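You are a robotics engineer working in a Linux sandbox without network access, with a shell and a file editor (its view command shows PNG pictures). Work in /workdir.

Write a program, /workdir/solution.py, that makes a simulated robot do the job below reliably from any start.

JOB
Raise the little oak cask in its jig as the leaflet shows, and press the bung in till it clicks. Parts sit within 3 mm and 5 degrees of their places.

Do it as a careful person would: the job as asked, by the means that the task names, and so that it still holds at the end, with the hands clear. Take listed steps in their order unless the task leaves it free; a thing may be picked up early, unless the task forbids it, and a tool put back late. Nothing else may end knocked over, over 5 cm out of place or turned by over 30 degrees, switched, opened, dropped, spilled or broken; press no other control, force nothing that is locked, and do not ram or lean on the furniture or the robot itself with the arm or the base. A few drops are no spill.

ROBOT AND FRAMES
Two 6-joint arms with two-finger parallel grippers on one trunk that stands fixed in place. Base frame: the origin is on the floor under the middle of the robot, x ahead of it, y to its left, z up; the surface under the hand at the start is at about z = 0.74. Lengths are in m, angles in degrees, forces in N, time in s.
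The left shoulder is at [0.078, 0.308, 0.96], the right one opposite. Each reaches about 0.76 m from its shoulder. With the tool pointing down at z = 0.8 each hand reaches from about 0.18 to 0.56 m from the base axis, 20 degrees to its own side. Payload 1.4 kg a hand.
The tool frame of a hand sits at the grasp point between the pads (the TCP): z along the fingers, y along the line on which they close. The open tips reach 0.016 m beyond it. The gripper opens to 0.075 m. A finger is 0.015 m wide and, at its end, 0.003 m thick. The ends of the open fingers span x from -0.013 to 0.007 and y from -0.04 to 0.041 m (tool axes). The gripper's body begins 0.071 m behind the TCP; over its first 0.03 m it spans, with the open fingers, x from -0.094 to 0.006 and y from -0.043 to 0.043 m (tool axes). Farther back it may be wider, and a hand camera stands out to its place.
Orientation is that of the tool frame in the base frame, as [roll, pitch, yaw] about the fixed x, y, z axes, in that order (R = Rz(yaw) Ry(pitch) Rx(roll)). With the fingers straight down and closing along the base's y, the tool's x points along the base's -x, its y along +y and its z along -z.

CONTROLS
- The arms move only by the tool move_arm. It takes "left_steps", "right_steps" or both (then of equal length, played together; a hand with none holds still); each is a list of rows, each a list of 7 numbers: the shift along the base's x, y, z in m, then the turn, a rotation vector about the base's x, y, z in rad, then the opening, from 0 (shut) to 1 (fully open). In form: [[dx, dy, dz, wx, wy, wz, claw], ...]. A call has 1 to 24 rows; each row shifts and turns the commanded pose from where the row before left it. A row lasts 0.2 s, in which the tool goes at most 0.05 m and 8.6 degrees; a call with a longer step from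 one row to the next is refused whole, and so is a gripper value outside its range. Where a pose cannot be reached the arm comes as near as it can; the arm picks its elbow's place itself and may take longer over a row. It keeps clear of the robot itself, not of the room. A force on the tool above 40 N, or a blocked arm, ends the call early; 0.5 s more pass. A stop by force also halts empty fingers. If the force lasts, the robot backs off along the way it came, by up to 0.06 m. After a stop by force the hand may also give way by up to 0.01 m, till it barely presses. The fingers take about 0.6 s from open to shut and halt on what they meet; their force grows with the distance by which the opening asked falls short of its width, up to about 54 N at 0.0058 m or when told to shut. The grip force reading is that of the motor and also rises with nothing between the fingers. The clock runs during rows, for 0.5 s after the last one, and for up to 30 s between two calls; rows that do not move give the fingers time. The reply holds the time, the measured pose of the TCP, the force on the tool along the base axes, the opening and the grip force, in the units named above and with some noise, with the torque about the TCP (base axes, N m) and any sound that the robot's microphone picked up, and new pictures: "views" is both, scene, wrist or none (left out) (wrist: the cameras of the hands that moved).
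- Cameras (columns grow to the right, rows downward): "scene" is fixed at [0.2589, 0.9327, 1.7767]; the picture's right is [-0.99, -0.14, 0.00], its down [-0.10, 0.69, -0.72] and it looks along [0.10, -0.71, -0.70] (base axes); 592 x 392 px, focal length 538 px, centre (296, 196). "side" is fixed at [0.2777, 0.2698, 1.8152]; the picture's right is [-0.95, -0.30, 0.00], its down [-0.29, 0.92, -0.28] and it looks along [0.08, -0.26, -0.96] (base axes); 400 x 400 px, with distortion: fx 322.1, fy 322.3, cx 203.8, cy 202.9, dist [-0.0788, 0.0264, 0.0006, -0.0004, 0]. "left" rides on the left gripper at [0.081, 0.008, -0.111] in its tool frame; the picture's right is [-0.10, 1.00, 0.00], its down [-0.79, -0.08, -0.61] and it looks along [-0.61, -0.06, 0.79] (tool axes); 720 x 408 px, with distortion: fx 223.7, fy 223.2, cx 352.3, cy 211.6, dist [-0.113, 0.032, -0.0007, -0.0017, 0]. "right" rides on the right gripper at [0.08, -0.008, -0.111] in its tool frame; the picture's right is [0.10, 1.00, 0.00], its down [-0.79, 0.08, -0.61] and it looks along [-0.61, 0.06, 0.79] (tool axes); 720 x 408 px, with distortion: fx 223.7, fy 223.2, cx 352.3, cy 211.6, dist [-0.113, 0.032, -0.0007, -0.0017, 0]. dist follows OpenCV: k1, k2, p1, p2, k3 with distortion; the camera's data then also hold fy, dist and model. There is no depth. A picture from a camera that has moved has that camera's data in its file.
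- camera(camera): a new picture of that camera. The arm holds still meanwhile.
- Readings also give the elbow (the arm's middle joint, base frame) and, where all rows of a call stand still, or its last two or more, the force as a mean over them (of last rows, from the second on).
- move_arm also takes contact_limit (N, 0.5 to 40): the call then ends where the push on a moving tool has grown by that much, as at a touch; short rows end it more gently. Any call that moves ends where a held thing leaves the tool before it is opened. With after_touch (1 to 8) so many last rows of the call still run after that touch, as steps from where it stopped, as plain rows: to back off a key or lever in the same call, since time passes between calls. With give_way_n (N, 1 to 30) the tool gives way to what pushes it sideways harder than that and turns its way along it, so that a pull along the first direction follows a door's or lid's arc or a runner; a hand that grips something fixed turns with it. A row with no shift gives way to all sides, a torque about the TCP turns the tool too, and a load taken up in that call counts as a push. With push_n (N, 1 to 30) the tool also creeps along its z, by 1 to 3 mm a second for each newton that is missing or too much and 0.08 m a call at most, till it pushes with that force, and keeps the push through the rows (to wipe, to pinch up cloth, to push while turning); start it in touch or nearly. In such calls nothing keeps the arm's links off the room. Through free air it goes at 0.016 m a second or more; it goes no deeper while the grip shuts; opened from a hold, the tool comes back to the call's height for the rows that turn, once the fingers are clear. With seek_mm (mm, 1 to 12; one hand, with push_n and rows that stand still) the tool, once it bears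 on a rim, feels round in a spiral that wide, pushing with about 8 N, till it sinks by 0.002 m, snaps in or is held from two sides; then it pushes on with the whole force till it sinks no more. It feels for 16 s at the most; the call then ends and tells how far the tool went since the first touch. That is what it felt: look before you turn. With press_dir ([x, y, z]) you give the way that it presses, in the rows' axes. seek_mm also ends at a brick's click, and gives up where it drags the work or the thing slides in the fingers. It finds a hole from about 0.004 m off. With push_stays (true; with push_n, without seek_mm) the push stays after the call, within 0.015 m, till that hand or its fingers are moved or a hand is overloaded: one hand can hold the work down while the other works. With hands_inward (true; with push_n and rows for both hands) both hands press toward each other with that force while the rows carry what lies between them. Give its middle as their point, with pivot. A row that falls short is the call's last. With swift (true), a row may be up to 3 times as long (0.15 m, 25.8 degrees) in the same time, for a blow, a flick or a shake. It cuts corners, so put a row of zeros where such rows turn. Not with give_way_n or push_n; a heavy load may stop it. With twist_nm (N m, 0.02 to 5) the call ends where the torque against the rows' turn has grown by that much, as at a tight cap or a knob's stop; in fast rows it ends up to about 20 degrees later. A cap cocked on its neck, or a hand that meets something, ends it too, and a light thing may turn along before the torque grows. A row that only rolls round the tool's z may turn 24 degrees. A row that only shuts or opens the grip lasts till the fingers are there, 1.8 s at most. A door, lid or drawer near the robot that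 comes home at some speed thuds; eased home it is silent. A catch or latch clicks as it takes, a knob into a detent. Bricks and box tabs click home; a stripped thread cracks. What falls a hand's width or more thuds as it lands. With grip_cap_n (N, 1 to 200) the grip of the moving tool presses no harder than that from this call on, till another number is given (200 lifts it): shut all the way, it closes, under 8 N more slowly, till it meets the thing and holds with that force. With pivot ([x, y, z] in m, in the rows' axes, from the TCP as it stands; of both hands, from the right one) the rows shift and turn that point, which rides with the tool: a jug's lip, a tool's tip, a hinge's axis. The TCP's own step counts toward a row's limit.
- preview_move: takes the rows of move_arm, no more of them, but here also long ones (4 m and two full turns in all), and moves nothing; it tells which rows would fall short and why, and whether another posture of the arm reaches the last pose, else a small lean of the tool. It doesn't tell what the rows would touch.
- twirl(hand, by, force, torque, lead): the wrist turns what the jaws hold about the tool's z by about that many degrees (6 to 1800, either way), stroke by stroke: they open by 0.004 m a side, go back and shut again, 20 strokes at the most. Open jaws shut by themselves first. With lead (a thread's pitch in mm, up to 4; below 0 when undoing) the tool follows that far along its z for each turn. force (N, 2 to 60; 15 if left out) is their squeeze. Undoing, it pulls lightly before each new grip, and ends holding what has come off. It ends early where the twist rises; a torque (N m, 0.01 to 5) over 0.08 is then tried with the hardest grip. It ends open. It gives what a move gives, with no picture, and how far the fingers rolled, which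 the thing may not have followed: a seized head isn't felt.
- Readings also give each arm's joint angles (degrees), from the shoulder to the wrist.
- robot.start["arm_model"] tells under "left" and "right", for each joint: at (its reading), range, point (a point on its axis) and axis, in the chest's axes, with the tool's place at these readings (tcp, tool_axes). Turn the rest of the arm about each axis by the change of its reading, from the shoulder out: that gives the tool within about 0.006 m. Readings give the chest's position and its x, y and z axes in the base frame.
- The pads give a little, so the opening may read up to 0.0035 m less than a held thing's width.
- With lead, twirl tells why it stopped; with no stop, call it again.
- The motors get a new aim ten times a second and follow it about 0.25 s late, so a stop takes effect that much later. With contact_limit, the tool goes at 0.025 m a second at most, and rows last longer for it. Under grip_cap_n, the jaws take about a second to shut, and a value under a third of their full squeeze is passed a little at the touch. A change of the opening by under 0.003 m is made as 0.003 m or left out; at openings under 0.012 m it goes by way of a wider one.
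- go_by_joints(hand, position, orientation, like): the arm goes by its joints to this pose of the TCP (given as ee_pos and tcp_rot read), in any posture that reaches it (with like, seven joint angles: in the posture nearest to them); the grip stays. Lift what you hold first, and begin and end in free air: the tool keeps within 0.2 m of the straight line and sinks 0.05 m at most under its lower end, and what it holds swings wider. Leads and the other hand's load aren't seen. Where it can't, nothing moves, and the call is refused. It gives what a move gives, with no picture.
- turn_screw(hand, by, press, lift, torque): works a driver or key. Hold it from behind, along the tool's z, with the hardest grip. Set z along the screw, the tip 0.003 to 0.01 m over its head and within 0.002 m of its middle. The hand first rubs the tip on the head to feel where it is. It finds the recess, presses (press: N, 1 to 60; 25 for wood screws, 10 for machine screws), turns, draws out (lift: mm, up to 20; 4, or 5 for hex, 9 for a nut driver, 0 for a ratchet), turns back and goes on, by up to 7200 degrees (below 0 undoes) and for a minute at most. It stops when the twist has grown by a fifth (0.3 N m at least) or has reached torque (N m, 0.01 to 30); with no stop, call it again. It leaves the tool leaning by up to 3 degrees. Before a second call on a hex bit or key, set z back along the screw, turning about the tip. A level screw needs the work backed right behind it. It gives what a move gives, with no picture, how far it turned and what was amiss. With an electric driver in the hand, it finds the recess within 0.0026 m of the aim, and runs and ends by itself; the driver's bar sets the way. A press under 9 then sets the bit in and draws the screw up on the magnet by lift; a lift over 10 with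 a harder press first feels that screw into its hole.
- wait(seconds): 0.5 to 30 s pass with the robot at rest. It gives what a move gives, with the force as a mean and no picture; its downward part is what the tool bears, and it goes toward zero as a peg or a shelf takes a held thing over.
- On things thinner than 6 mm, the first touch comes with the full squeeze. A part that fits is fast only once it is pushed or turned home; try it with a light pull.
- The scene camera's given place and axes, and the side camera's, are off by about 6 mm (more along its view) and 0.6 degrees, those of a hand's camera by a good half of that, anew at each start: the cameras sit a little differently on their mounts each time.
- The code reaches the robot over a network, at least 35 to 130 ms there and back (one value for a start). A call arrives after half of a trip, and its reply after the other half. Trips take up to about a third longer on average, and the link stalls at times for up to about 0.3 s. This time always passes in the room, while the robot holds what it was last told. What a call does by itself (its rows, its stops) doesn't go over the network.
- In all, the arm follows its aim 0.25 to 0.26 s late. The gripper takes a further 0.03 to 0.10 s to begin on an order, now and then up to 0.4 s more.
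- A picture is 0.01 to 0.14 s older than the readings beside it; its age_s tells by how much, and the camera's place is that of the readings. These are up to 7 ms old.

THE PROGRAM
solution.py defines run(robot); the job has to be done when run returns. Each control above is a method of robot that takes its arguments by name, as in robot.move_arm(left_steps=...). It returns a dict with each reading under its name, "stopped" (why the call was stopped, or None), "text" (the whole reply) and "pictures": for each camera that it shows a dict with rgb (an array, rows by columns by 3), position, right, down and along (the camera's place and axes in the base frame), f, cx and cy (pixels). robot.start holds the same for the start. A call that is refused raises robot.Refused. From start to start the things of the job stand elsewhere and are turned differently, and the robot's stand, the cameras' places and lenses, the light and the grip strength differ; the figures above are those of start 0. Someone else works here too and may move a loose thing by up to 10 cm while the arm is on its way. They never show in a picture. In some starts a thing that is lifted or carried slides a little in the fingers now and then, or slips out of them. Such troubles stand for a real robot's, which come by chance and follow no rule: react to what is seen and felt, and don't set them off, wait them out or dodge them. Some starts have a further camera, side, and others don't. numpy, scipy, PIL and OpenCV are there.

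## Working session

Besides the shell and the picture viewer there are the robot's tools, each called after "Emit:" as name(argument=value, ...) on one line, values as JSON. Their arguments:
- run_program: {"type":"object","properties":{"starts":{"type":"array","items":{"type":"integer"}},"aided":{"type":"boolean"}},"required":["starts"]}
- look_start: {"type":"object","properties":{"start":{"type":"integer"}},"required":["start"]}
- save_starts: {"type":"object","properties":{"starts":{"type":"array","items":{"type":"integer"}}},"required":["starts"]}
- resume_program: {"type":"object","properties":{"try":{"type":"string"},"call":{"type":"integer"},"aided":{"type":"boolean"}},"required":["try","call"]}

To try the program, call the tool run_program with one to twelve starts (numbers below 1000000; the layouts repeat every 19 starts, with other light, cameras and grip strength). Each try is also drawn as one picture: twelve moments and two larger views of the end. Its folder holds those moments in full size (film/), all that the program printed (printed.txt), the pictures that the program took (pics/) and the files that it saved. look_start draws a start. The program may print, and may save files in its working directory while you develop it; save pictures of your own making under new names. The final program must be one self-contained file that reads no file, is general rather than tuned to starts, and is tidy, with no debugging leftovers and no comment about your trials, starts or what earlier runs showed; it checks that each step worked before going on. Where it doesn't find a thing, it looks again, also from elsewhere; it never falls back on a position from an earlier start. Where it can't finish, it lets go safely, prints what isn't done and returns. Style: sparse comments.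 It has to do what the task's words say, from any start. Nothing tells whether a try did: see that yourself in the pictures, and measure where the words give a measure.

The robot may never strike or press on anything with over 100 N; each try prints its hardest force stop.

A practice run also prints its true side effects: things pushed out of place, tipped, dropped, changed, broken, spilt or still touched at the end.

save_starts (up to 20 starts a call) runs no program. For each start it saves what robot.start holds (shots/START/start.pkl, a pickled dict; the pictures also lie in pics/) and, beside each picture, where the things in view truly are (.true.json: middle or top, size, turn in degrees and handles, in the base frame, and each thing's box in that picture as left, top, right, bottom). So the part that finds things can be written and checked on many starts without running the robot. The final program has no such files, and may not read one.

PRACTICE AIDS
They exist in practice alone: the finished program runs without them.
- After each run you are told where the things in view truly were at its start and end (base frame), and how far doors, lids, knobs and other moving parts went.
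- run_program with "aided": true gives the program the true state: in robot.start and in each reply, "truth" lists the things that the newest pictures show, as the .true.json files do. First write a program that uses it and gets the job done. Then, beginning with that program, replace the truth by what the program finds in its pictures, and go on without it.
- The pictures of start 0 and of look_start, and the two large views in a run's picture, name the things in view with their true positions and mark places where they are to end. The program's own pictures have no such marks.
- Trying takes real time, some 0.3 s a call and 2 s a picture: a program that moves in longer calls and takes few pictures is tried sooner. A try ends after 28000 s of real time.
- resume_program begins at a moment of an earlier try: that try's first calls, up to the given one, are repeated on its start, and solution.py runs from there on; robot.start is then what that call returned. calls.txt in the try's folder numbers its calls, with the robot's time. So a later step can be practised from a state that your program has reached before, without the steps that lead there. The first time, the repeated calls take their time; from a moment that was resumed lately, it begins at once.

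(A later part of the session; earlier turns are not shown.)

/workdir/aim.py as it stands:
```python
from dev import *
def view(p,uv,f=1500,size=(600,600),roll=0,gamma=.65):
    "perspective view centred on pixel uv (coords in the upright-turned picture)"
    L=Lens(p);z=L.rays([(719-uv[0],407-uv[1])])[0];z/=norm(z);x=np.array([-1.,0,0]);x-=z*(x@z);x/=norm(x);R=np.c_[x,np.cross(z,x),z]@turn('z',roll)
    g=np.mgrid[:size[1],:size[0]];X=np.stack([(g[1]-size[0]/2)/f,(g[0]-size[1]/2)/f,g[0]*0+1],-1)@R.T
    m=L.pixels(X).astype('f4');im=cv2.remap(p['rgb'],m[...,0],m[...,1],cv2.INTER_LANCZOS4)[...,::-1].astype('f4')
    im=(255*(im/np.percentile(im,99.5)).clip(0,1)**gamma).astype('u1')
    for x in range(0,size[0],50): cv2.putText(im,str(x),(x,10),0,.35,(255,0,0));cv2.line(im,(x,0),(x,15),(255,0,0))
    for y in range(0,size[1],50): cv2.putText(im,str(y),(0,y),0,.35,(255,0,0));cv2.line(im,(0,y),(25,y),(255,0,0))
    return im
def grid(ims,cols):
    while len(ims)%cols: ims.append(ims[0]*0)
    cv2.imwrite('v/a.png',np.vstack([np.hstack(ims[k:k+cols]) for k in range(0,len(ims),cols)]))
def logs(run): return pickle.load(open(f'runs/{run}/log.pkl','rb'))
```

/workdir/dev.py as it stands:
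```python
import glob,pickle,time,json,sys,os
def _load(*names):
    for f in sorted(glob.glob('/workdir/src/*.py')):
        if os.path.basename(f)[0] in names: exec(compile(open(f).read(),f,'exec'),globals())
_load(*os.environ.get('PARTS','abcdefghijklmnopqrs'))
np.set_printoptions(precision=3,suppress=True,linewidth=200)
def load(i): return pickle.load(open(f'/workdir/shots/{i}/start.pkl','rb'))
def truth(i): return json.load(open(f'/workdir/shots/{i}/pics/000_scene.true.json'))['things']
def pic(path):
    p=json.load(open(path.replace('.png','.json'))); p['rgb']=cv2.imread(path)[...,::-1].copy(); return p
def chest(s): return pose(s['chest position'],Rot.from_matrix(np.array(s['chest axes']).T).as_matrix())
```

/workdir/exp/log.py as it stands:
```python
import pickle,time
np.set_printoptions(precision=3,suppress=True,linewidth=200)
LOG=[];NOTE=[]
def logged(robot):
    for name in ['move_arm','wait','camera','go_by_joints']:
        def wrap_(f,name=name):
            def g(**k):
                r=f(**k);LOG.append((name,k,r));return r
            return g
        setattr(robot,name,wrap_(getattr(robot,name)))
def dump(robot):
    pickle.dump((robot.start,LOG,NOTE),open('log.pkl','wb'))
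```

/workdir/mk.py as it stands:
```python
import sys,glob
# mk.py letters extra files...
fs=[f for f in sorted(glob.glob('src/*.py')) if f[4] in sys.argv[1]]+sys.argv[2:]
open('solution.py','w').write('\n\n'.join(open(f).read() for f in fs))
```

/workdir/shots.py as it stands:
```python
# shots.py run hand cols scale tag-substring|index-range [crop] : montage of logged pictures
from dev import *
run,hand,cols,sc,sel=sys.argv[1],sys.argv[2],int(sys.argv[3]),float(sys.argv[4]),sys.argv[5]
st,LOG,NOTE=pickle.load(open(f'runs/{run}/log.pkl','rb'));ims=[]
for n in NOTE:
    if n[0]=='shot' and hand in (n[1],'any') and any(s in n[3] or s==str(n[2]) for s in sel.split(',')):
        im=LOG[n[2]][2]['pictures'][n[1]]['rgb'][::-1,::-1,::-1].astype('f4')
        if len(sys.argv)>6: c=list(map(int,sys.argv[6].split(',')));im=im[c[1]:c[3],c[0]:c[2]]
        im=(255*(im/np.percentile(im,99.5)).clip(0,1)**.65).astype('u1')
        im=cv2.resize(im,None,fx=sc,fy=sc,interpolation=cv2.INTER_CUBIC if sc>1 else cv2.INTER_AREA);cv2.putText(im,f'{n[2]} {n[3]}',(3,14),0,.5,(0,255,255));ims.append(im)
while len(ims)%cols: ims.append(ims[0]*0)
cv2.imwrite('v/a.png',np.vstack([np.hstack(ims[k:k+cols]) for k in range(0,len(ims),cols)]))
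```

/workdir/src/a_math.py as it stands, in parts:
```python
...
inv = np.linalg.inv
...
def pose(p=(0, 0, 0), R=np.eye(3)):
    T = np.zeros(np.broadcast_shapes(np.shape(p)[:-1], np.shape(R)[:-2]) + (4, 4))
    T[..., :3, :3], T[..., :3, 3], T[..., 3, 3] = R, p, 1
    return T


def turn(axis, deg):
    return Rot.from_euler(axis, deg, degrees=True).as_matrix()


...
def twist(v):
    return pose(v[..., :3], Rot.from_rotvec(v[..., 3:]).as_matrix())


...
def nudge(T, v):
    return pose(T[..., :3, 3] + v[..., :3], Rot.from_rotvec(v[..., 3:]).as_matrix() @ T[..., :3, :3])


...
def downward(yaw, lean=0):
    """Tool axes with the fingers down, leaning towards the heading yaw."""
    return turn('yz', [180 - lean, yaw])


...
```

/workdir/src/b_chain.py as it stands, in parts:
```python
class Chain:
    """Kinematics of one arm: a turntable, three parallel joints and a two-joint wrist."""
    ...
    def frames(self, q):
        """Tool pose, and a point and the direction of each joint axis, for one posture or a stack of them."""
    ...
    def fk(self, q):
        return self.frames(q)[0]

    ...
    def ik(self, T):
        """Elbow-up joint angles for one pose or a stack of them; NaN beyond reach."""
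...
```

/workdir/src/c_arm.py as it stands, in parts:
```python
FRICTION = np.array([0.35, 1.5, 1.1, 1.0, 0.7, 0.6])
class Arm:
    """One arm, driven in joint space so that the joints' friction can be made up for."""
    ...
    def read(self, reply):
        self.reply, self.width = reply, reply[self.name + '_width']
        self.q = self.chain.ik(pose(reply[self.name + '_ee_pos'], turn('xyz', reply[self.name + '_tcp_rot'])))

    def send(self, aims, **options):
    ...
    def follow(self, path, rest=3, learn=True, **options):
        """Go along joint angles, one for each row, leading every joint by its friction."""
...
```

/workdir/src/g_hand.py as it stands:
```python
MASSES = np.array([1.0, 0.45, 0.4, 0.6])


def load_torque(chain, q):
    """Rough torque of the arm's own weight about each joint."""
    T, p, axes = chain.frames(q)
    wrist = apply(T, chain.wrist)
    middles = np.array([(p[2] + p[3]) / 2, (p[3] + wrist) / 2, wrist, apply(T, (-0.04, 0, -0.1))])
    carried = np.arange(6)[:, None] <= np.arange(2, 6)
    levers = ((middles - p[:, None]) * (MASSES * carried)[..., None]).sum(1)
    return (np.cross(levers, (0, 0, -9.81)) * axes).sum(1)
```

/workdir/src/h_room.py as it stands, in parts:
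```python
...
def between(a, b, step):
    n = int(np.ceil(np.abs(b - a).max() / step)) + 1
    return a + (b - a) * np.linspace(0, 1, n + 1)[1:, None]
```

```bash
cd /workdir && awk '{for(i=1;i<=NF;i++) if($i=="seen" && $(i+1)<0.6) print}' c1.txt c2.txt | head; cat > t2.py <<'E'
from aim import *
from scipy.optimize import least_squares
def fit(c,nom,D,terms,show=False):
    M0=twist(np.median([np.r_[(inv(nom)@d['M'])[:3,3],Rot.from_matrix((inv(nom)@d['M'])[:3,:3]).as_rotvec()] for d in D],0));M0=nom@M0
    Q=np.array([d['q'] for d in D]);W=np.array([d['way'] for d in D]);G=np.array([load_torque(c,q) for q in Q]);Ts=np.array([d['T'] for d in D])
    size={'off':(6,4),'shift':(3,.02),'tilt':(2,.05),'sag':(6,.3),'way':(6,.5),'scale':(6,.02),'mrot':(3,.006),'mshift':(3,.01),'sgn':(6,.5),'trot':(3,.05),'len':(2,.005),'sin':(12,1),'yaw':(1,.05)}
    sg=np.concatenate([[size[t][1]]*size[t][0] for t in terms])
    def un(x):
        x=x*sg;o={t:np.zeros(n) for t,(n,_) in size.items()};k=0
        for t in terms: o[t]=x[k:k+size[t][0]];k+=size[t][0]
        return o
    def res(x):
        o=un(x);q=Q+o['off']+o['sag']*G+o['way']*W+o['scale']*(Q-Q.mean(0))+o['sgn']*np.tanh(G/.05)+o['sin'][:6]*np.sin(np.radians(Q))+o['sin'][6:]*np.cos(np.radians(Q))
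        T,p,a=c.frames(q);T[:,:3,3]+=o['len'][0]*(p[:,2]-p[:,1])/.264+o['len'][1]*(p[:,3]-p[:,2])/.252
        B=pose(c.point[0])@twist(np.r_[o['shift'],o['tilt'],o['yaw']])@pose(-c.point[0])
        T=B@T@twist(np.r_[0,0,0,o['trot']])@M0@twist(np.r_[o['mshift'],o['mrot']])
        E=inv(T)@Ts;at=np.array([0,0,.2]);return np.c_[(E[:,:3,:3]@at+E[:,:3,3]-at)*1e3,np.degrees(Rot.from_matrix(E[:,:3,:3]).as_rotvec())]
    r=least_squares(lambda x:np.r_[(res(x)/[.5,.5,.5,.15,.15,.15]).ravel(),x],np.zeros(len(sg)),loss='soft_l1')
    if show: print({t:(un(r.x)[t]*(1e3 if t in('shift','mshift','len') else 57.3 if t in('tilt','mrot','trot','yaw') else 1)).round(2).tolist() for t in terms},np.sqrt((res(r.x)**2).mean(0)).round(2))
    return res(r.x)
A=[(s,h,*v) for s in(1,2,3,9,12,14) for h,v in pickle.load(open(f'cal_{s}.pkl','rb')).items()]
if __name__=='__main__':
  for terms in sys.argv[1:]:
    show=terms.endswith('!');terms=terms.strip('!').split(',')
    R=np.vstack([fit(c,nom,D,terms,show) for s,h,c,nom,D in A]);print(terms,np.sqrt((R**2).mean(0)).round(2),np.median(np.abs(R),0).round(2))
E
export OMP_NUM_THREADS=1; python3 t2.py off off,shift off,shift,tilt! off,mshift off,trot,mshift off,shift,tilt,sag off,shift,tilt,way off,shift,tilt,scale off,shift,tilt,mrot off,shift,tilt,trot,mshift off,shift,tilt,len off,shift,tilt,sgn off,shift,tilt,sin
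```

```text
1 left 89 [  1.  13.  93.  67. 103.  60.] [ 0.   2.1 -2.8  2.8 -0.   2.9] seen 0.50 [ 0.9 -1.4 -0.4] 0.62 0.8
1 left 101 [ 7. 41. 47. 81. 96. 31.] [-0.5  2.9 -5.2  4.1 -0.1  2.8] seen 0.56 [ 0.9 -1.5 -0.1] 1.00 1.0
1 right 25 [ 33.  45.  61.  39. 110.  26.] [-0.5 -1.4  1.8  0.9 -0.8 -0.5] seen 0.59 [ 3.5 -3.5 -6.9] 1.00 0.9
1 right 29 [ 29.  45.  47.  65. 103.  27.] [-0.6 -1.2  1.   1.3 -0.9 -0.6] seen 0.57 [ 3.4 -3.4 -7.1] 0.95 1.3
2 right 19 [ 36.  39.  58.  45. 100.  13.] [-1.3  3.4 -4.2  4.2 -0.9  0.9] seen 0.59 [ 1.  -1.7  3.4] 0.90 1.0
['off'] [2.73 2.97 2.12 0.25 0.24 0.25] [1.4  1.47 0.95 0.15 0.15 0.15]
['off', 'shift'] [1.55 1.13 1.07 0.18 0.22 0.22] [1.13 0.75 0.56 0.11 0.14 0.16]
{'off': [-0.06, 0.91, 0.65, 1.46, -0.42, 3.21], 'shift': [8.76, 4.41, 2.51], 'tilt': [0.2, -1.02]} [1.41 0.95 0.75 0.13 0.18 0.12]
{'off': [0.1, 0.38, -0.14, 1.53, -0.52, -0.08], 'shift': [5.75, -2.03, 0.31], 'tilt': [-0.03, -0.35]} [1.01 0.9  0.99 0.13 0.17 0.1 ]
{'off': [0.15, 0.71, -0.08, -0.47, 0.77, -3.02], 'shift': [-1.7, -2.09, 2.2], 'tilt': [-0.06, -0.45]} [1.43 0.75 1.   0.14 0.19 0.13]
{'off': [-0.21, 0.85, -0.23, 2.87, -0.82, 2.0], 'shift': [10.84, -2.16, -0.89], 'tilt': [-0.25, -0.73]} [1.53 0.92 1.23 0.22 0.2  0.15]
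{'off': [-0.08, 0.92, 0.63, 0.04, -0.44, -0.26], 'shift': [4.07, 0.85, 2.43], 'tilt': [0.09, -1.13]} [1.45 0.81 0.7  0.13 0.2  0.12]
{'off': [-0.14, 0.77, 0.29, 1.29, -1.82, -3.44], 'shift': [8.39, -2.84, -0.63], 'tilt': [-0.03, -0.92]} [1.56 0.79 0.91 0.19 0.2  0.11]
{'off': [-0.93, 1.02, 0.2, -5.97, -2.67, -0.12], 'shift': [-23.96, 3.04, 5.79], 'tilt': [0.03, -0.82]} [1.77 1.06 1.85 0.14 0.23 0.16]
{'off': [-0.39, 0.52, 0.61, 1.96, -1.16, 3.36], 'shift': [12.06, -4.06, 0.95], 'tilt': [-0.08, -0.64]} [1.3  0.88 0.79 0.18 0.19 0.13]
{'off': [0.2, 1.46, -0.26, 2.77, 1.09, 0.94], 'shift': [11.12, -0.02, 0.82], 'tilt': [-0.39, -0.96]} [1.45 0.77 0.8  0.19 0.2  0.16]
{'off': [0.61, 0.84, 0.75, 1.39, 0.89, 1.22], 'shift': [9.77, -2.02, 0.97], 'tilt': [-0.11, -1.23]} [1.32 0.88 0.95 0.17 0.2  0.14]
{'off': [-0.01, 1.29, 0.53, 0.75, 0.22, -2.73], 'shift': [6.46, -1.68, 1.95], 'tilt': [-0.12, -1.32]} [1.69 0.88 0.96 0.12 0.21 0.17]
{'off': [0.16, 0.53, -0.3, 1.5, 0.2, -2.97], 'shift': [5.14, 1.36, -0.6], 'tilt': [-0.28, -0.48]} [1.23 0.94 0.89 0.13 0.22 0.13]
['off', 'shift', 'tilt'] [1.44 0.88 1.03 0.16 0.2  0.14] [1.11 0.6  0.51 0.11 0.13 0.1 ]
['off', 'mshift'] [2.74 2.15 1.61 0.23 0.25 0.25] [1.46 1.2  0.74 0.13 0.16 0.15]
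['off', 'trot', 'mshift'] [2.59 1.98 1.61 0.18 0.24 0.29] [1.33 1.12 0.77 0.11 0.15 0.15]
['off', 'shift', 'tilt', 'sag'] [1.44 0.73 0.96 0.13 0.19 0.12] [1.08 0.47 0.47 0.09 0.12 0.09]
['off', 'shift', 'tilt', 'way'] [0.71 0.57 0.78 0.13 0.14 0.1 ] [0.31 0.31 0.42 0.08 0.08 0.05]
['off', 'shift', 'tilt', 'scale'] [1.4  0.73 0.95 0.14 0.19 0.12] [1.02 0.47 0.45 0.1  0.11 0.08]
['off', 'shift', 'tilt', 'mrot'] [1.43 0.88 1.01 0.14 0.19 0.12] [1.08 0.58 0.52 0.1  0.13 0.08]
['off', 'shift', 'tilt', 'trot', 'mshift'] [1.42 0.82 0.86 0.14 0.19 0.12] [1.03 0.5  0.46 0.09 0.13 0.07]
['off', 'shift', 'tilt', 'len'] [1.41 0.86 0.99 0.16 0.2  0.13] [1.09 0.54 0.51 0.11 0.13 0.09]
['off', 'shift', 'tilt', 'sgn'] [1.44 0.86 1.01 0.14 0.19 0.13] [1.01 0.55 0.52 0.1  0.12 0.08]
['off', 'shift', 'tilt', 'sin'] [1.31 0.67 0.92 0.13 0.18 0.12] [0.96 0.4  0.42 0.09 0.11 0.08]
```

```bash
cd /workdir && export OMP_NUM_THREADS=1; python3 t2.py off,shift,tilt,way,sag,mrot,mshift! off,shift,way,sag,mrot,mshift off,shift,tilt,way,mrot,mshift off,shift,tilt,way,sag,mrot,mshift,sgn  off,shift,tilt,way,sag,mrot,mshift,sin off,shift,tilt,way,sag,mrot,mshift,scale off,shift,tilt,way,sag,mrot,mshift,len off,shift,tilt,way,sag,mrot,mshift,trot
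```

```text
{'off': [-0.07, 0.92, -0.05, 1.79, -0.37, 3.09], 'shift': [7.83, 3.46, -1.24], 'tilt': [0.07, -0.98], 'way': [-0.18, -0.07, 0.0, -0.02, -0.12, -0.07], 'sag': [0.0, 0.03, 0.03, 0.12, 0.17, -0.0], 'mrot': [-0.13, 0.06, 0.03], 'mshift': [-0.05, 2.44, -1.37]} [0.37 0.4  0.48 0.12 0.11 0.07]
{'off': [-0.06, 0.13, -0.43, 1.78, -0.33, -0.23], 'shift': [5.28, -0.86, -3.66], 'tilt': [0.09, -0.35], 'way': [-0.16, -0.08, -0.01, -0.03, -0.1, -0.05], 'sag': [0.0, 0.05, -0.03, 0.28, 0.13, -0.0], 'mrot': [-0.15, 0.11, 0.08], 'mshift': [0.28, 2.48, -1.74]} [0.39 0.22 0.42 0.08 0.09 0.06]
{'off': [0.11, 0.26, -0.24, -0.48, 0.91, -3.11], 'shift': [-2.6, -3.26, -0.45], 'tilt': [-0.17, -0.38], 'way': [-0.19, -0.07, -0.02, -0.03, -0.1, -0.08], 'sag': [0.0, 0.04, 0.01, 0.19, 0.42, -0.0], 'mrot': [0.07, -0.08, -0.04], 'mshift': [0.26, 2.06, -0.45]} [0.23 0.25 0.34 0.07 0.12 0.05]
{'off': [-0.35, 0.79, 0.19, 2.66, -0.83, 1.82], 'shift': [10.92, -1.9, -3.46], 'tilt': [-0.06, -0.65], 'way': [-0.15, -0.08, -0.02, -0.07, -0.09, -0.07], 'sag': [-0.0, 0.03, -0.09, 0.27, 0.09, 0.0], 'mrot': [0.04, -0.19, -0.12], 'mshift': [1.66, 3.25, -2.04]} [0.63 0.41 0.56 0.12 0.11 0.08]
{'off': [-0.02, 0.62, 0.32, -0.14, -0.26, -0.24], 'shift': [3.44, 0.66, -0.44], 'tilt': [-0.06, -1.11], 'way': [-0.17, -0.09, -0.03, -0.03, -0.07, -0.08], 'sag': [-0.0, 0.04, 0.06, 0.12, 0.29, -0.0], 'mrot': [0.17, 0.01, 0.01], 'mshift': [0.41, 2.57, -0.91]} [0.28 0.27 0.27 0.08 0.11 0.04]
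{'off': [-0.42, 0.25, 0.03, 1.59, -1.72, -3.74], 'shift': [6.71, -0.86, -4.99], 'tilt': [0.14, -1.08], 'way': [-0.18, -0.09, 0.01, -0.03, -0.1, -0.06], 'sag': [0.0, 0.08, -0.02, 0.32, 0.24, -0.0], 'mrot': [0.01, 0.11, 0.05], 'mshift': [0.45, 2.52, -0.22]} [0.56 0.26 0.31 0.1  0.14 0.06]
{'off': [-0.72, 0.32, 0.31, -5.58, -2.52, -0.03], 'shift': [-22.13, 2.42, -0.42], 'tilt': [-0.16, -0.82], 'way': [-0.17, -0.04, -0.05, -0.02, -0.09, -0.05], 'sag': [-0.0, 0.06, -0.05, 0.07, 0.29, 0.0], 'mrot': [0.0, 0.1, 0.07], 'mshift': [0.55, 3.17, -1.79]} [1.61 0.69 1.18 0.13 0.13 0.11]
{'off': [-0.51, 0.6, 0.07, 1.97, -1.02, 3.14], 'shift': [10.23, -3.08, -1.53], 'tilt': [0.12, -0.65], 'way': [-0.19, -0.08, 0.01, -0.02, -0.11, -0.05], 'sag': [0.0, 0.03, 0.04, 0.33, 0.16, 0.0], 'mrot': [0.02, 0.02, 0.04], 'mshift': [0.55, 2.52, -0.83]} [0.52 0.33 0.28 0.1  0.13 0.07]
{'off': [0.28, 1.15, -0.25, 2.57, 1.08, 0.97], 'shift': [11.19, -0.25, -1.3], 'tilt': [-0.43, -1.09], 'way': [-0.17, -0.06, -0.01, -0.01, -0.11, -0.1], 'sag': [-0.0, 0.03, -0.0, 0.52, 0.18, -0.0], 'mrot': [0.11, 0.02, 0.0], 'mshift': [0.18, 1.02, -0.17]} [0.6  0.48 0.42 0.12 0.12 0.09]
{'off': [0.42, 1.0, 0.58, 1.51, 1.0, 1.02], 'shift': [7.11, -1.71, -1.8], 'tilt': [0.05, -1.14], 'way': [-0.19, -0.06, -0.02, -0.05, -0.08, -0.06], 'sag': [-0.0, 0.03, -0.12, 0.32, -0.01, 0.0], 'mrot': [0.11, -0.03, -0.02], 'mshift': [0.67, 2.45, -1.2]} [0.64 0.38 0.33 0.09 0.12 0.08]
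{'off': [-0.03, 1.21, -0.27, 1.1, 0.33, -2.8], 'shift': [5.92, -2.68, -2.88], 'tilt': [-0.24, -1.27], 'way': [-0.19, -0.08, -0.01, -0.03, -0.11, -0.08], 'sag': [0.0, 0.02, 0.08, 0.01, 0.16, 0.0], 'mrot': [-0.05, -0.0, 0.02], 'mshift': [0.1, 3.27, -1.52]} [0.36 0.27 0.38 0.09 0.11 0.1 ]
{'off': [0.11, 0.62, -0.52, 1.28, 0.26, -3.1], 'shift': [4.01, 1.55, -2.42], 'tilt': [-0.01, -0.75], 'way': [-0.17, -0.09, -0.03, -0.04, -0.13, -0.08], 'sag': [0.0, 0.04, 0.03, 0.16, 0.1, 0.0], 'mrot': [0.11, 0.02, -0.01], 'mshift': [0.42, 2.31, -0.42]} [0.47 0.3  0.39 0.11 0.15 0.08]
['off', 'shift', 'tilt', 'way', 'sag', 'mrot', 'mshift'] [0.65 0.38 0.5  0.1  0.12 0.08] [0.24 0.19 0.22 0.06 0.08 0.05]
['off', 'shift', 'way', 'sag', 'mrot', 'mshift'] [0.75 0.5  0.54 0.13 0.15 0.21] [0.32 0.28 0.24 0.08 0.1  0.11]
['off', 'shift', 'tilt', 'way', 'mrot', 'mshift'] [0.66 0.45 0.52 0.11 0.13 0.09] [0.26 0.25 0.23 0.07 0.08 0.05]
['off', 'shift', 'tilt', 'way', 'sag', 'mrot', 'mshift', 'sgn'] [0.65 0.37 0.5  0.1  0.11 0.08] [0.23 0.19 0.22 0.06 0.06 0.05]
['off', 'shift', 'tilt', 'way', 'sag', 'mrot', 'mshift', 'sin'] [0.5  0.3  0.44 0.1  0.1  0.08] [0.22 0.18 0.22 0.06 0.05 0.05]
['off', 'shift', 'tilt', 'way', 'sag', 'mrot', 'mshift', 'scale'] [0.57 0.33 0.47 0.1  0.11 0.08] [0.22 0.18 0.23 0.06 0.06 0.05]
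['off', 'shift', 'tilt', 'way', 'sag', 'mrot', 'mshift', 'len'] [0.57 0.37 0.43 0.1  0.12 0.08] [0.22 0.19 0.22 0.06 0.08 0.05]
['off', 'shift', 'tilt', 'way', 'sag', 'mrot', 'mshift', 'trot'] [0.65 0.38 0.5  0.1  0.12 0.08] [0.24 0.19 0.22 0.06 0.08 0.05]
```

```bash
cd /workdir && cat > t3.py <<'E'
from aim import *
exec(open('src/g_hand.py').read())
E=[];
for s in(1,2,3,9,12,14):
    st,LOG,NOTE=logs(f'009_start{s}')
    for h in('left','right'):
        c=Chain(st['arm_model'][h],pose(st['chest position']));rd=lambda r:c.ik(pose(r[h+'_ee_pos'],turn('xyz',r[h+'_tcp_rot'])))
        aim=c.fk(rd(st));last=rd(st);R=[]
        for i,(n,k,r) in enumerate(LOG):
            for row in k.get(h+'_steps',[]): aim=nudge(aim,np.array(row[:6]))
            if any(x[0]=='shot' and x[1]==h and x[2]==i for x in NOTE):
                q=rd(r);R.append(np.r_[c.ik(aim)-q,q-last,load_torque(c,q),q-rd(LOG[i-1][2])]);last=q
        R=np.array(R);out=[]
        for j in range(6):
            m=np.abs(R[:,6+j])>3;A=np.c_[np.sign(R[m,6+j]),np.ones(m.sum()),R[m,12+j]-R[m,12+j].mean(),np.sign(R[m,6+j])*(R[m,12+j]-R[m,12+j].mean())];x=np.linalg.lstsq(A,R[m,j],rcond=1e-3)[0]
            out.append('%.2f %+.2f %+.2f %+.2f (%.2f)'%(*x,(R[m,j]-A@x).std()))
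        print(s,h[0],' | '.join(out),np.abs(R[:,18:]).max(0).round(2))
E
python3 t3.py
```

```text
1 l 0.29 +0.05 +0.00 +0.00 (0.19) | 1.35 -0.07 +0.01 +0.15 (0.17) | 1.02 -0.39 -0.21 +0.08 (0.34) | 0.88 +0.04 +0.71 -0.05 (0.28) | 0.60 -0.00 -0.82 -0.26 (0.14) | 0.51 -0.13 -0.00 +0.00 (0.23) [0.04 0.19 0.33 0.26 0.1  0.18]
1 r 0.28 -0.00 +0.00 +0.00 (0.11) | 1.31 -0.22 -0.03 +0.18 (0.21) | 0.92 -0.19 -0.73 +0.34 (0.32) | 0.76 +0.08 +0.60 +1.05 (0.27) | 0.63 +0.07 -2.21 +0.30 (0.16) | 0.51 +0.10 +0.00 +0.00 (0.32) [0.05 0.22 0.41 0.28 0.22 0.14]
2 l 0.37 -0.00 +0.00 +0.00 (0.13) | 1.53 -0.01 -0.02 +0.12 (0.26) | 0.88 -0.38 +0.67 -0.01 (0.72) | 0.84 -0.08 -0.57 -0.02 (0.37) | 0.70 +0.02 -1.52 -0.00 (0.14) | 0.69 -0.02 +0.00 -0.00 (0.16) [0.04 0.18 0.33 0.32 0.16 0.13]
2 r 0.25 -0.01 +0.00 +0.00 (0.15) | 1.27 -0.26 +0.03 +0.08 (0.13) | 0.79 -0.00 +0.03 -0.23 (0.28) | 0.77 -0.03 +0.54 +0.01 (0.31) | 0.64 -0.10 -1.03 -0.04 (0.12) | 0.62 -0.04 +0.00 -0.00 (0.14) [0.03 0.14 0.24 0.2  0.23 0.1 ]
3 l 0.24 -0.05 +0.00 +0.00 (0.11) | 1.39 -0.18 -0.07 +0.07 (0.24) | 0.67 -0.06 -0.19 -0.13 (0.46) | 0.60 -0.06 -0.55 +0.78 (0.27) | 0.56 -0.10 -1.24 -1.37 (0.15) | 0.46 -0.12 +0.00 -0.00 (0.16) [0.08 0.09 0.18 0.2  0.16 0.14]
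3 r 0.36 +0.01 +0.00 +0.00 (0.13) | 1.29 -0.25 +0.07 +0.18 (0.23) | 1.01 -0.19 -0.48 +0.38 (0.45) | 0.71 +0.11 +0.34 +0.52 (0.30) | 0.65 +0.02 -1.91 +0.28 (0.12) | 0.49 +0.02 -0.00 -0.00 (0.14) [0.02 0.1  0.24 0.14 0.08 0.11]
9 l 0.30 -0.02 +0.00 +0.00 (0.08) | 1.16 -0.19 -0.04 +0.13 (0.25) | 0.83 -0.04 +0.35 +0.02 (0.52) | 0.95 +0.01 -0.28 +0.34 (0.21) | 0.59 -0.03 -0.89 +0.00 (0.16) | 0.72 +0.03 -0.00 +0.00 (0.14) [0.04 0.33 0.42 0.21 0.09 0.09]
9 r 0.33 -0.03 +0.00 +0.00 (0.15) | 1.33 -0.16 -0.03 +0.12 (0.22) | 0.93 -0.21 -0.32 +0.89 (0.37) | 0.62 +0.16 +0.27 +0.90 (0.28) | 0.53 +0.03 -0.98 -0.20 (0.16) | 0.57 -0.01 +0.00 -0.00 (0.13) [0.09 0.14 0.25 0.45 0.1  0.37]
12 l 0.27 +0.00 +0.00 +0.00 (0.12) | 1.34 -0.34 -0.06 +0.12 (0.24) | 0.90 +0.22 -0.02 -0.27 (0.48) | 0.86 -0.04 +0.63 +0.46 (0.28) | 0.77 -0.02 -0.86 -0.74 (0.09) | 0.61 -0.04 +0.00 -0.00 (0.27) [0.03 0.18 0.32 0.3  0.09 0.1 ]
12 r 0.37 +0.07 +0.00 +0.00 (0.20) | 1.30 -0.41 -0.10 +0.09 (0.50) | 0.68 +0.36 +0.34 -0.26 (0.78) | 0.63 -0.39 -1.27 -0.32 (0.46) | 0.50 +0.10 -1.18 +0.43 (0.12) | 0.53 +0.05 +0.00 -0.00 (0.15) [0.07 0.24 2.79 1.19 0.13 0.15]
14 l 0.29 -0.05 +0.00 +0.00 (0.13) | 1.27 -0.09 +0.02 +0.11 (0.46) | 0.86 -0.28 +0.65 -0.74 (0.89) | 0.83 -0.03 -0.30 -0.30 (0.60) | 0.68 -0.00 -2.30 -0.84 (0.15) | 0.55 -0.12 +0.00 -0.00 (0.13) [0.02 0.14 0.29 0.23 0.11 0.09]
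14 r 0.23 +0.04 +0.00 +0.00 (0.11) | 1.21 -0.07 +0.01 +0.12 (0.37) | 0.86 -0.27 +0.15 +0.31 (0.62) | 0.78 +0.02 +0.15 +0.54 (0.30) | 0.63 +0.04 -1.19 +0.08 (0.11) | 0.66 -0.05 +0.00 +0.00 (0.13) [0.03 0.07 0.11 0.14 0.12 0.12]
```

```bash
cd /workdir && cat > exp/e3.py <<'E'
def run(robot):
    logged(robot)
    try: job(robot)
    finally: dump(robot)
def job(robot):
    a=Arm(robot,'right')
    q=a.chain.ik(pose((.46,-.1,1.0),downward(30,35)))
    a.follow(between(a.q,q,3))
    base=a.q.copy()
    for j in range(6):
        out=[];u=base.copy();d=[.07,.2,.2,.15,.12,.12][j]
        for s in [1]*22+[-1]*30+[1]*8:
            u=u.copy();u[j]+=s*d;a.send([u]*3);out.append((u[j]-base[j],a.q[j]-base[j]))
        NOTE.append(('stair',j,np.array(out)))
    for j in range(6):
        out=[];base=a.q.copy();a.send([base]*3)
        for s in (1,-1):
          for amp in np.array([1.2,1.4,1.6,1.8,2.0,2.3,2.6,3,3.5])*FRICTION[j]:
            for rep in range(2):
                b=a.q.copy();u=b.copy();u[j]+=s*amp;a.send([u,b,b,b]);out.append((s*amp,a.q[j]-b[j]))
        NOTE.append(('pulse',j,np.array(out)))
E
python3 mk.py abcdeh exp/log.py exp/e3.py
```

```text
(no output)
```

Emit:
run_program(starts=[3])

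```text
start 3: the program ran to its end; ended at 717 s after 583 calls; force stops 0; side effects: none; picture: runs/010_start3/film.png
truly, at the start (base frame, m): small hoop middle [0.41, 0.145, 0.748], turned -92.0 degrees; large hoop middle [0.382, -0.25, 0.747], turned -89.0 degrees; large hoop middle [0.421, 0.335, 0.747], turned -93.0 degrees; small hoop middle [0.382, -0.393, 0.748], turned -103.0 degrees; cask bottom middle [0.402, 0.03, 0.757], turned -89.0 degrees; oak stave middle [0.508, 0.092, 0.818], turned -90.0 degrees; oak stave middle [0.508, 0.148, 0.818], turned -90.0 degrees; oak stave middle [0.508, 0.204, 0.818], turned -90.0 degrees; oak stave middle [0.508, 0.26, 0.818], turned -90.0 degrees; oak stave middle [0.508, 0.316, 0.818], turned -90.0 degrees; oak stave middle [0.508, -0.192, 0.818], turned -90.0 degrees; oak stave middle [0.508, -0.248, 0.818], turned -90.0 degrees; oak stave middle [0.508, -0.304, 0.818], turned -90.0 degrees; oak stave middle [0.508, -0.36, 0.818], turned -90.0 degrees; cask head middle [0.401, -0.101, 0.754], turned -94.0 degrees; bung middle [0.591, -0.471, 0.754], turned -57.0 degrees
truly, at the end (base frame, m): small hoop middle [0.41, 0.145, 0.748], turned -92.0 degrees; large hoop middle [0.382, -0.25, 0.747], turned -89.0 degrees; large hoop middle [0.421, 0.335, 0.747], turned -93.0 degrees; small hoop middle [0.382, -0.393, 0.748], turned -103.0 degrees; cask bottom middle [0.402, 0.03, 0.757], turned -89.0 degrees; oak stave middle [0.508, 0.092, 0.818], turned -90.0 degrees; oak stave middle [0.508, 0.148, 0.818], turned -90.0 degrees; oak stave middle [0.508, 0.204, 0.818], turned -90.0 degrees; oak stave middle [0.508, 0.26, 0.818], turned -90.0 degrees; oak stave middle [0.508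, 0.316, 0.818], turned -90.0 degrees; oak stave middle [0.508, -0.192, 0.818], turned -90.0 degrees; oak stave middle [0.508, -0.248, 0.818], turned -90.0 degrees; oak stave middle [0.508, -0.304, 0.818], turned -90.0 degrees; oak stave middle [0.508, -0.36, 0.818], turned -90.0 degrees; cask head middle [0.401, -0.101, 0.754], turned -94.0 degrees; bung middle [0.591, -0.471, 0.754], turned -57.0 degrees
```

```bash
cd /workdir && cat > t3.py <<'E'
from aim import *
st,LOG,NOTE=logs('010_start3')
for k,j,o in NOTE:
    print(k,j+1);print(' '.join('%.2f'%v for v in o[:,0]) if k=='pulse' else 'step %.2f'%o[0,0]);print(' '.join('%.2f'%v for v in o[:,1]))
E
python3 t3.py
```

```text
stair 1
step 0.07
-0.01 0.02 0.00 0.05 0.06 0.08 0.08 0.10 0.28 0.30 0.44 0.63 0.63 0.65 0.77 0.79 0.89 0.98 1.00 1.09 1.06 1.23 1.24 1.20 1.17 1.17 1.18 1.12 1.07 1.07 0.97 0.97 0.91 0.89 0.86 0.88 0.86 0.85 0.83 0.70 0.51 0.50 0.50 0.48 0.33 0.16 0.15 0.13 0.10 0.09 -0.03 -0.05 -0.06 -0.06 -0.08 -0.08 -0.05 -0.05 0.00 0.06
stair 2
step 0.20
0.00 0.00 0.00 0.00 0.23 0.22 0.20 0.57 0.56 1.28 1.29 1.28 1.98 2.00 2.00 2.00 2.58 2.59 2.59 3.04 3.05 3.40 3.42 3.42 3.43 3.43 3.44 3.43 3.38 3.38 3.38 3.39 3.39 3.32 3.22 3.21 3.00 2.56 2.57 2.55 1.65 1.66 1.56 1.28 1.28 1.15 0.82 0.82 0.60 0.24 -0.08 -0.30 -0.31 -0.32 -0.24 -0.24 -0.24 -0.24 -0.25 -0.23
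stair 3
step 0.20
-0.08 -0.08 -0.15 -0.11 0.50 0.41 0.92 1.02 0.92 1.60 1.85 1.76 1.81 2.11 2.34 2.48 2.78 3.03 3.10 3.09 3.51 3.83 3.72 3.72 3.83 3.85 3.79 3.72 3.70 3.24 3.18 2.70 2.67 2.57 2.02 2.00 1.89 1.82 1.79 1.72 1.15 0.98 1.03 0.92 0.21 0.16 -0.06 -0.09 -0.03 -0.23 -0.53 -0.85 -0.90 -0.75 -0.92 -0.91 -0.89 -0.83 -0.83 -0.65
stair 4
step 0.15
-0.04 0.10 0.09 0.06 0.07 0.21 0.20 0.61 0.58 0.58 0.77 0.74 1.04 1.20 1.23 1.21 1.47 1.75 1.72 2.19 2.65 2.79 2.89 2.72 2.86 2.84 2.73 2.71 2.70 2.72 2.70 2.70 2.70 2.30 2.16 2.14 1.57 1.57 1.57 1.59 1.46 1.28 1.28 1.05 1.05 0.90 0.91 0.75 0.41 0.01 0.02 -0.06 -0.28 -0.30 -0.17 -0.17 -0.17 -0.17 -0.22 -0.22
stair 5
step 0.12
0.03 0.03 0.04 0.04 0.14 0.36 0.36 0.38 0.38 0.47 0.65 0.65 0.73 0.96 1.17 1.15 1.37 1.47 1.46 1.53 1.53 2.04 2.04 2.04 2.07 2.05 2.05 2.06 2.08 2.00 1.99 1.99 1.97 1.83 1.83 1.83 1.48 1.48 1.46 1.47 0.82 0.86 0.85 0.85 0.27 0.23 0.25 0.26 0.27 -0.22 -0.22 -0.21 -0.21 -0.21 -0.31 -0.31 -0.25 -0.20 -0.25 -0.25
stair 6
step 0.12
-0.03 -0.03 0.03 0.03 0.03 0.02 0.67 0.67 0.66 0.66 0.68 0.67 1.23 1.23 1.23 1.24 1.24 1.80 1.90 1.90 1.86 1.86 1.86 1.86 1.86 1.86 1.86 1.79 1.79 1.83 1.80 1.80 1.56 1.55 1.55 1.55 1.22 1.22 1.21 0.99 1.00 0.73 0.74 0.41 0.41 0.41 0.18 0.18 -0.15 -0.15 -0.50 -0.50 -0.50 -0.50 -0.52 -0.51 -0.49 -0.49 -0.44 -0.41
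pulse 1
0.42 0.42 0.49 0.49 0.56 0.56 0.63 0.63 0.70 0.70 0.80 0.80 0.91 0.91 1.05 1.05 1.22 1.22 -0.42 -0.42 -0.49 -0.49 -0.56 -0.56 -0.63 -0.63 -0.70 -0.70 -0.80 -0.80 -0.91 -0.91 -1.05 -1.05 -1.22 -1.22
-0.05 0.05 -0.07 0.01 0.00 -0.04 0.01 0.03 0.00 -0.02 0.08 -0.04 -0.09 0.00 0.05 0.06 -0.08 0.02 0.09 -0.03 0.01 0.00 0.06 0.08 0.01 -0.02 -0.05 -0.05 0.01 -0.01 -0.00 0.05 -0.03 -0.07 -0.04 -0.07
pulse 2
1.80 1.80 2.10 2.10 2.40 2.40 2.70 2.70 3.00 3.00 3.45 3.45 3.90 3.90 4.50 4.50 5.25 5.25 -1.80 -1.80 -2.10 -2.10 -2.40 -2.40 -2.70 -2.70 -3.00 -3.00 -3.45 -3.45 -3.90 -3.90 -4.50 -4.50 -5.25 -5.25
0.02 0.00 -0.00 0.22 0.59 0.57 0.88 0.80 0.62 0.96 0.54 0.29 1.31 0.84 1.04 0.93 1.77 1.35 0.09 0.00 -0.03 0.01 0.01 -0.07 0.02 -0.14 -0.30 -0.16 -0.38 -0.35 -0.59 -0.29 -0.85 -0.68 -1.17 -0.90
pulse 3
1.32 1.32 1.54 1.54 1.76 1.76 1.98 1.98 2.20 2.20 2.53 2.53 2.86 2.86 3.30 3.30 3.85 3.85 -1.32 -1.32 -1.54 -1.54 -1.76 -1.76 -1.98 -1.98 -2.20 -2.20 -2.53 -2.53 -2.86 -2.86 -3.30 -3.30 -3.85 -3.85
-0.02 -0.06 0.18 0.18 0.34 0.60 0.06 -0.01 -0.02 0.46 0.41 0.22 0.89 0.00 0.63 0.77 0.29 1.32 0.04 -0.13 0.06 -0.12 -0.04 -0.03 -0.05 -0.11 -0.49 0.01 -0.52 -0.11 -0.89 -0.38 -0.38 -0.67 -0.86 -0.85
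pulse 4
1.20 1.20 1.40 1.40 1.60 1.60 1.80 1.80 2.00 2.00 2.30 2.30 2.60 2.60 3.00 3.00 3.50 3.50 -1.20 -1.20 -1.40 -1.40 -1.60 -1.60 -1.80 -1.80 -2.00 -2.00 -2.30 -2.30 -2.60 -2.60 -3.00 -3.00 -3.50 -3.50
0.24 -0.03 0.13 0.06 0.29 -0.03 0.28 0.18 0.23 0.73 0.46 0.89 0.45 0.47 0.83 0.71 0.47 1.11 -0.15 -0.01 0.01 -0.02 -0.12 0.01 -0.30 0.02 -0.23 -0.22 -0.33 -0.22 -0.54 -0.29 -0.85 -0.67 -0.48 -0.53
pulse 5
0.84 0.84 0.98 0.98 1.12 1.12 1.26 1.26 1.40 1.40 1.61 1.61 1.82 1.82 2.10 2.10 2.45 2.45 -0.84 -0.84 -0.98 -0.98 -1.12 -1.12 -1.26 -1.26 -1.40 -1.40 -1.61 -1.61 -1.82 -1.82 -2.10 -2.10 -2.45 -2.45
0.00 0.02 -0.01 -0.01 0.21 -0.01 0.21 0.09 0.21 0.22 0.30 0.19 0.27 0.23 0.41 0.40 0.58 0.44 -0.03 0.11 -0.01 0.01 0.00 -0.12 -0.10 0.00 -0.12 0.01 -0.06 -0.12 -0.12 -0.11 -0.20 -0.16 -0.41 -0.32
pulse 6
0.72 0.72 0.84 0.84 0.96 0.96 1.08 1.08 1.20 1.20 1.38 1.38 1.56 1.56 1.80 1.80 2.10 2.10 -0.72 -0.72 -0.84 -0.84 -0.96 -0.96 -1.08 -1.08 -1.20 -1.20 -1.38 -1.38 -1.56 -1.56 -1.80 -1.80 -2.10 -2.10
-0.04 0.01 0.01 0.00 -0.02 -0.01 0.03 0.01 0.11 0.17 0.12 0.16 0.19 0.30 0.33 0.34 0.30 0.47 0.00 -0.02 -0.01 -0.03 0.02 -0.03 -0.10 -0.09 -0.19 -0.17 -0.28 -0.07 -0.41 -0.17 -0.38 -0.41 -0.59 -0.47
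```

```bash
cd /workdir
python3 shots.py 008_start7 left 3 0.7 hand
```

```text
(no output)
```

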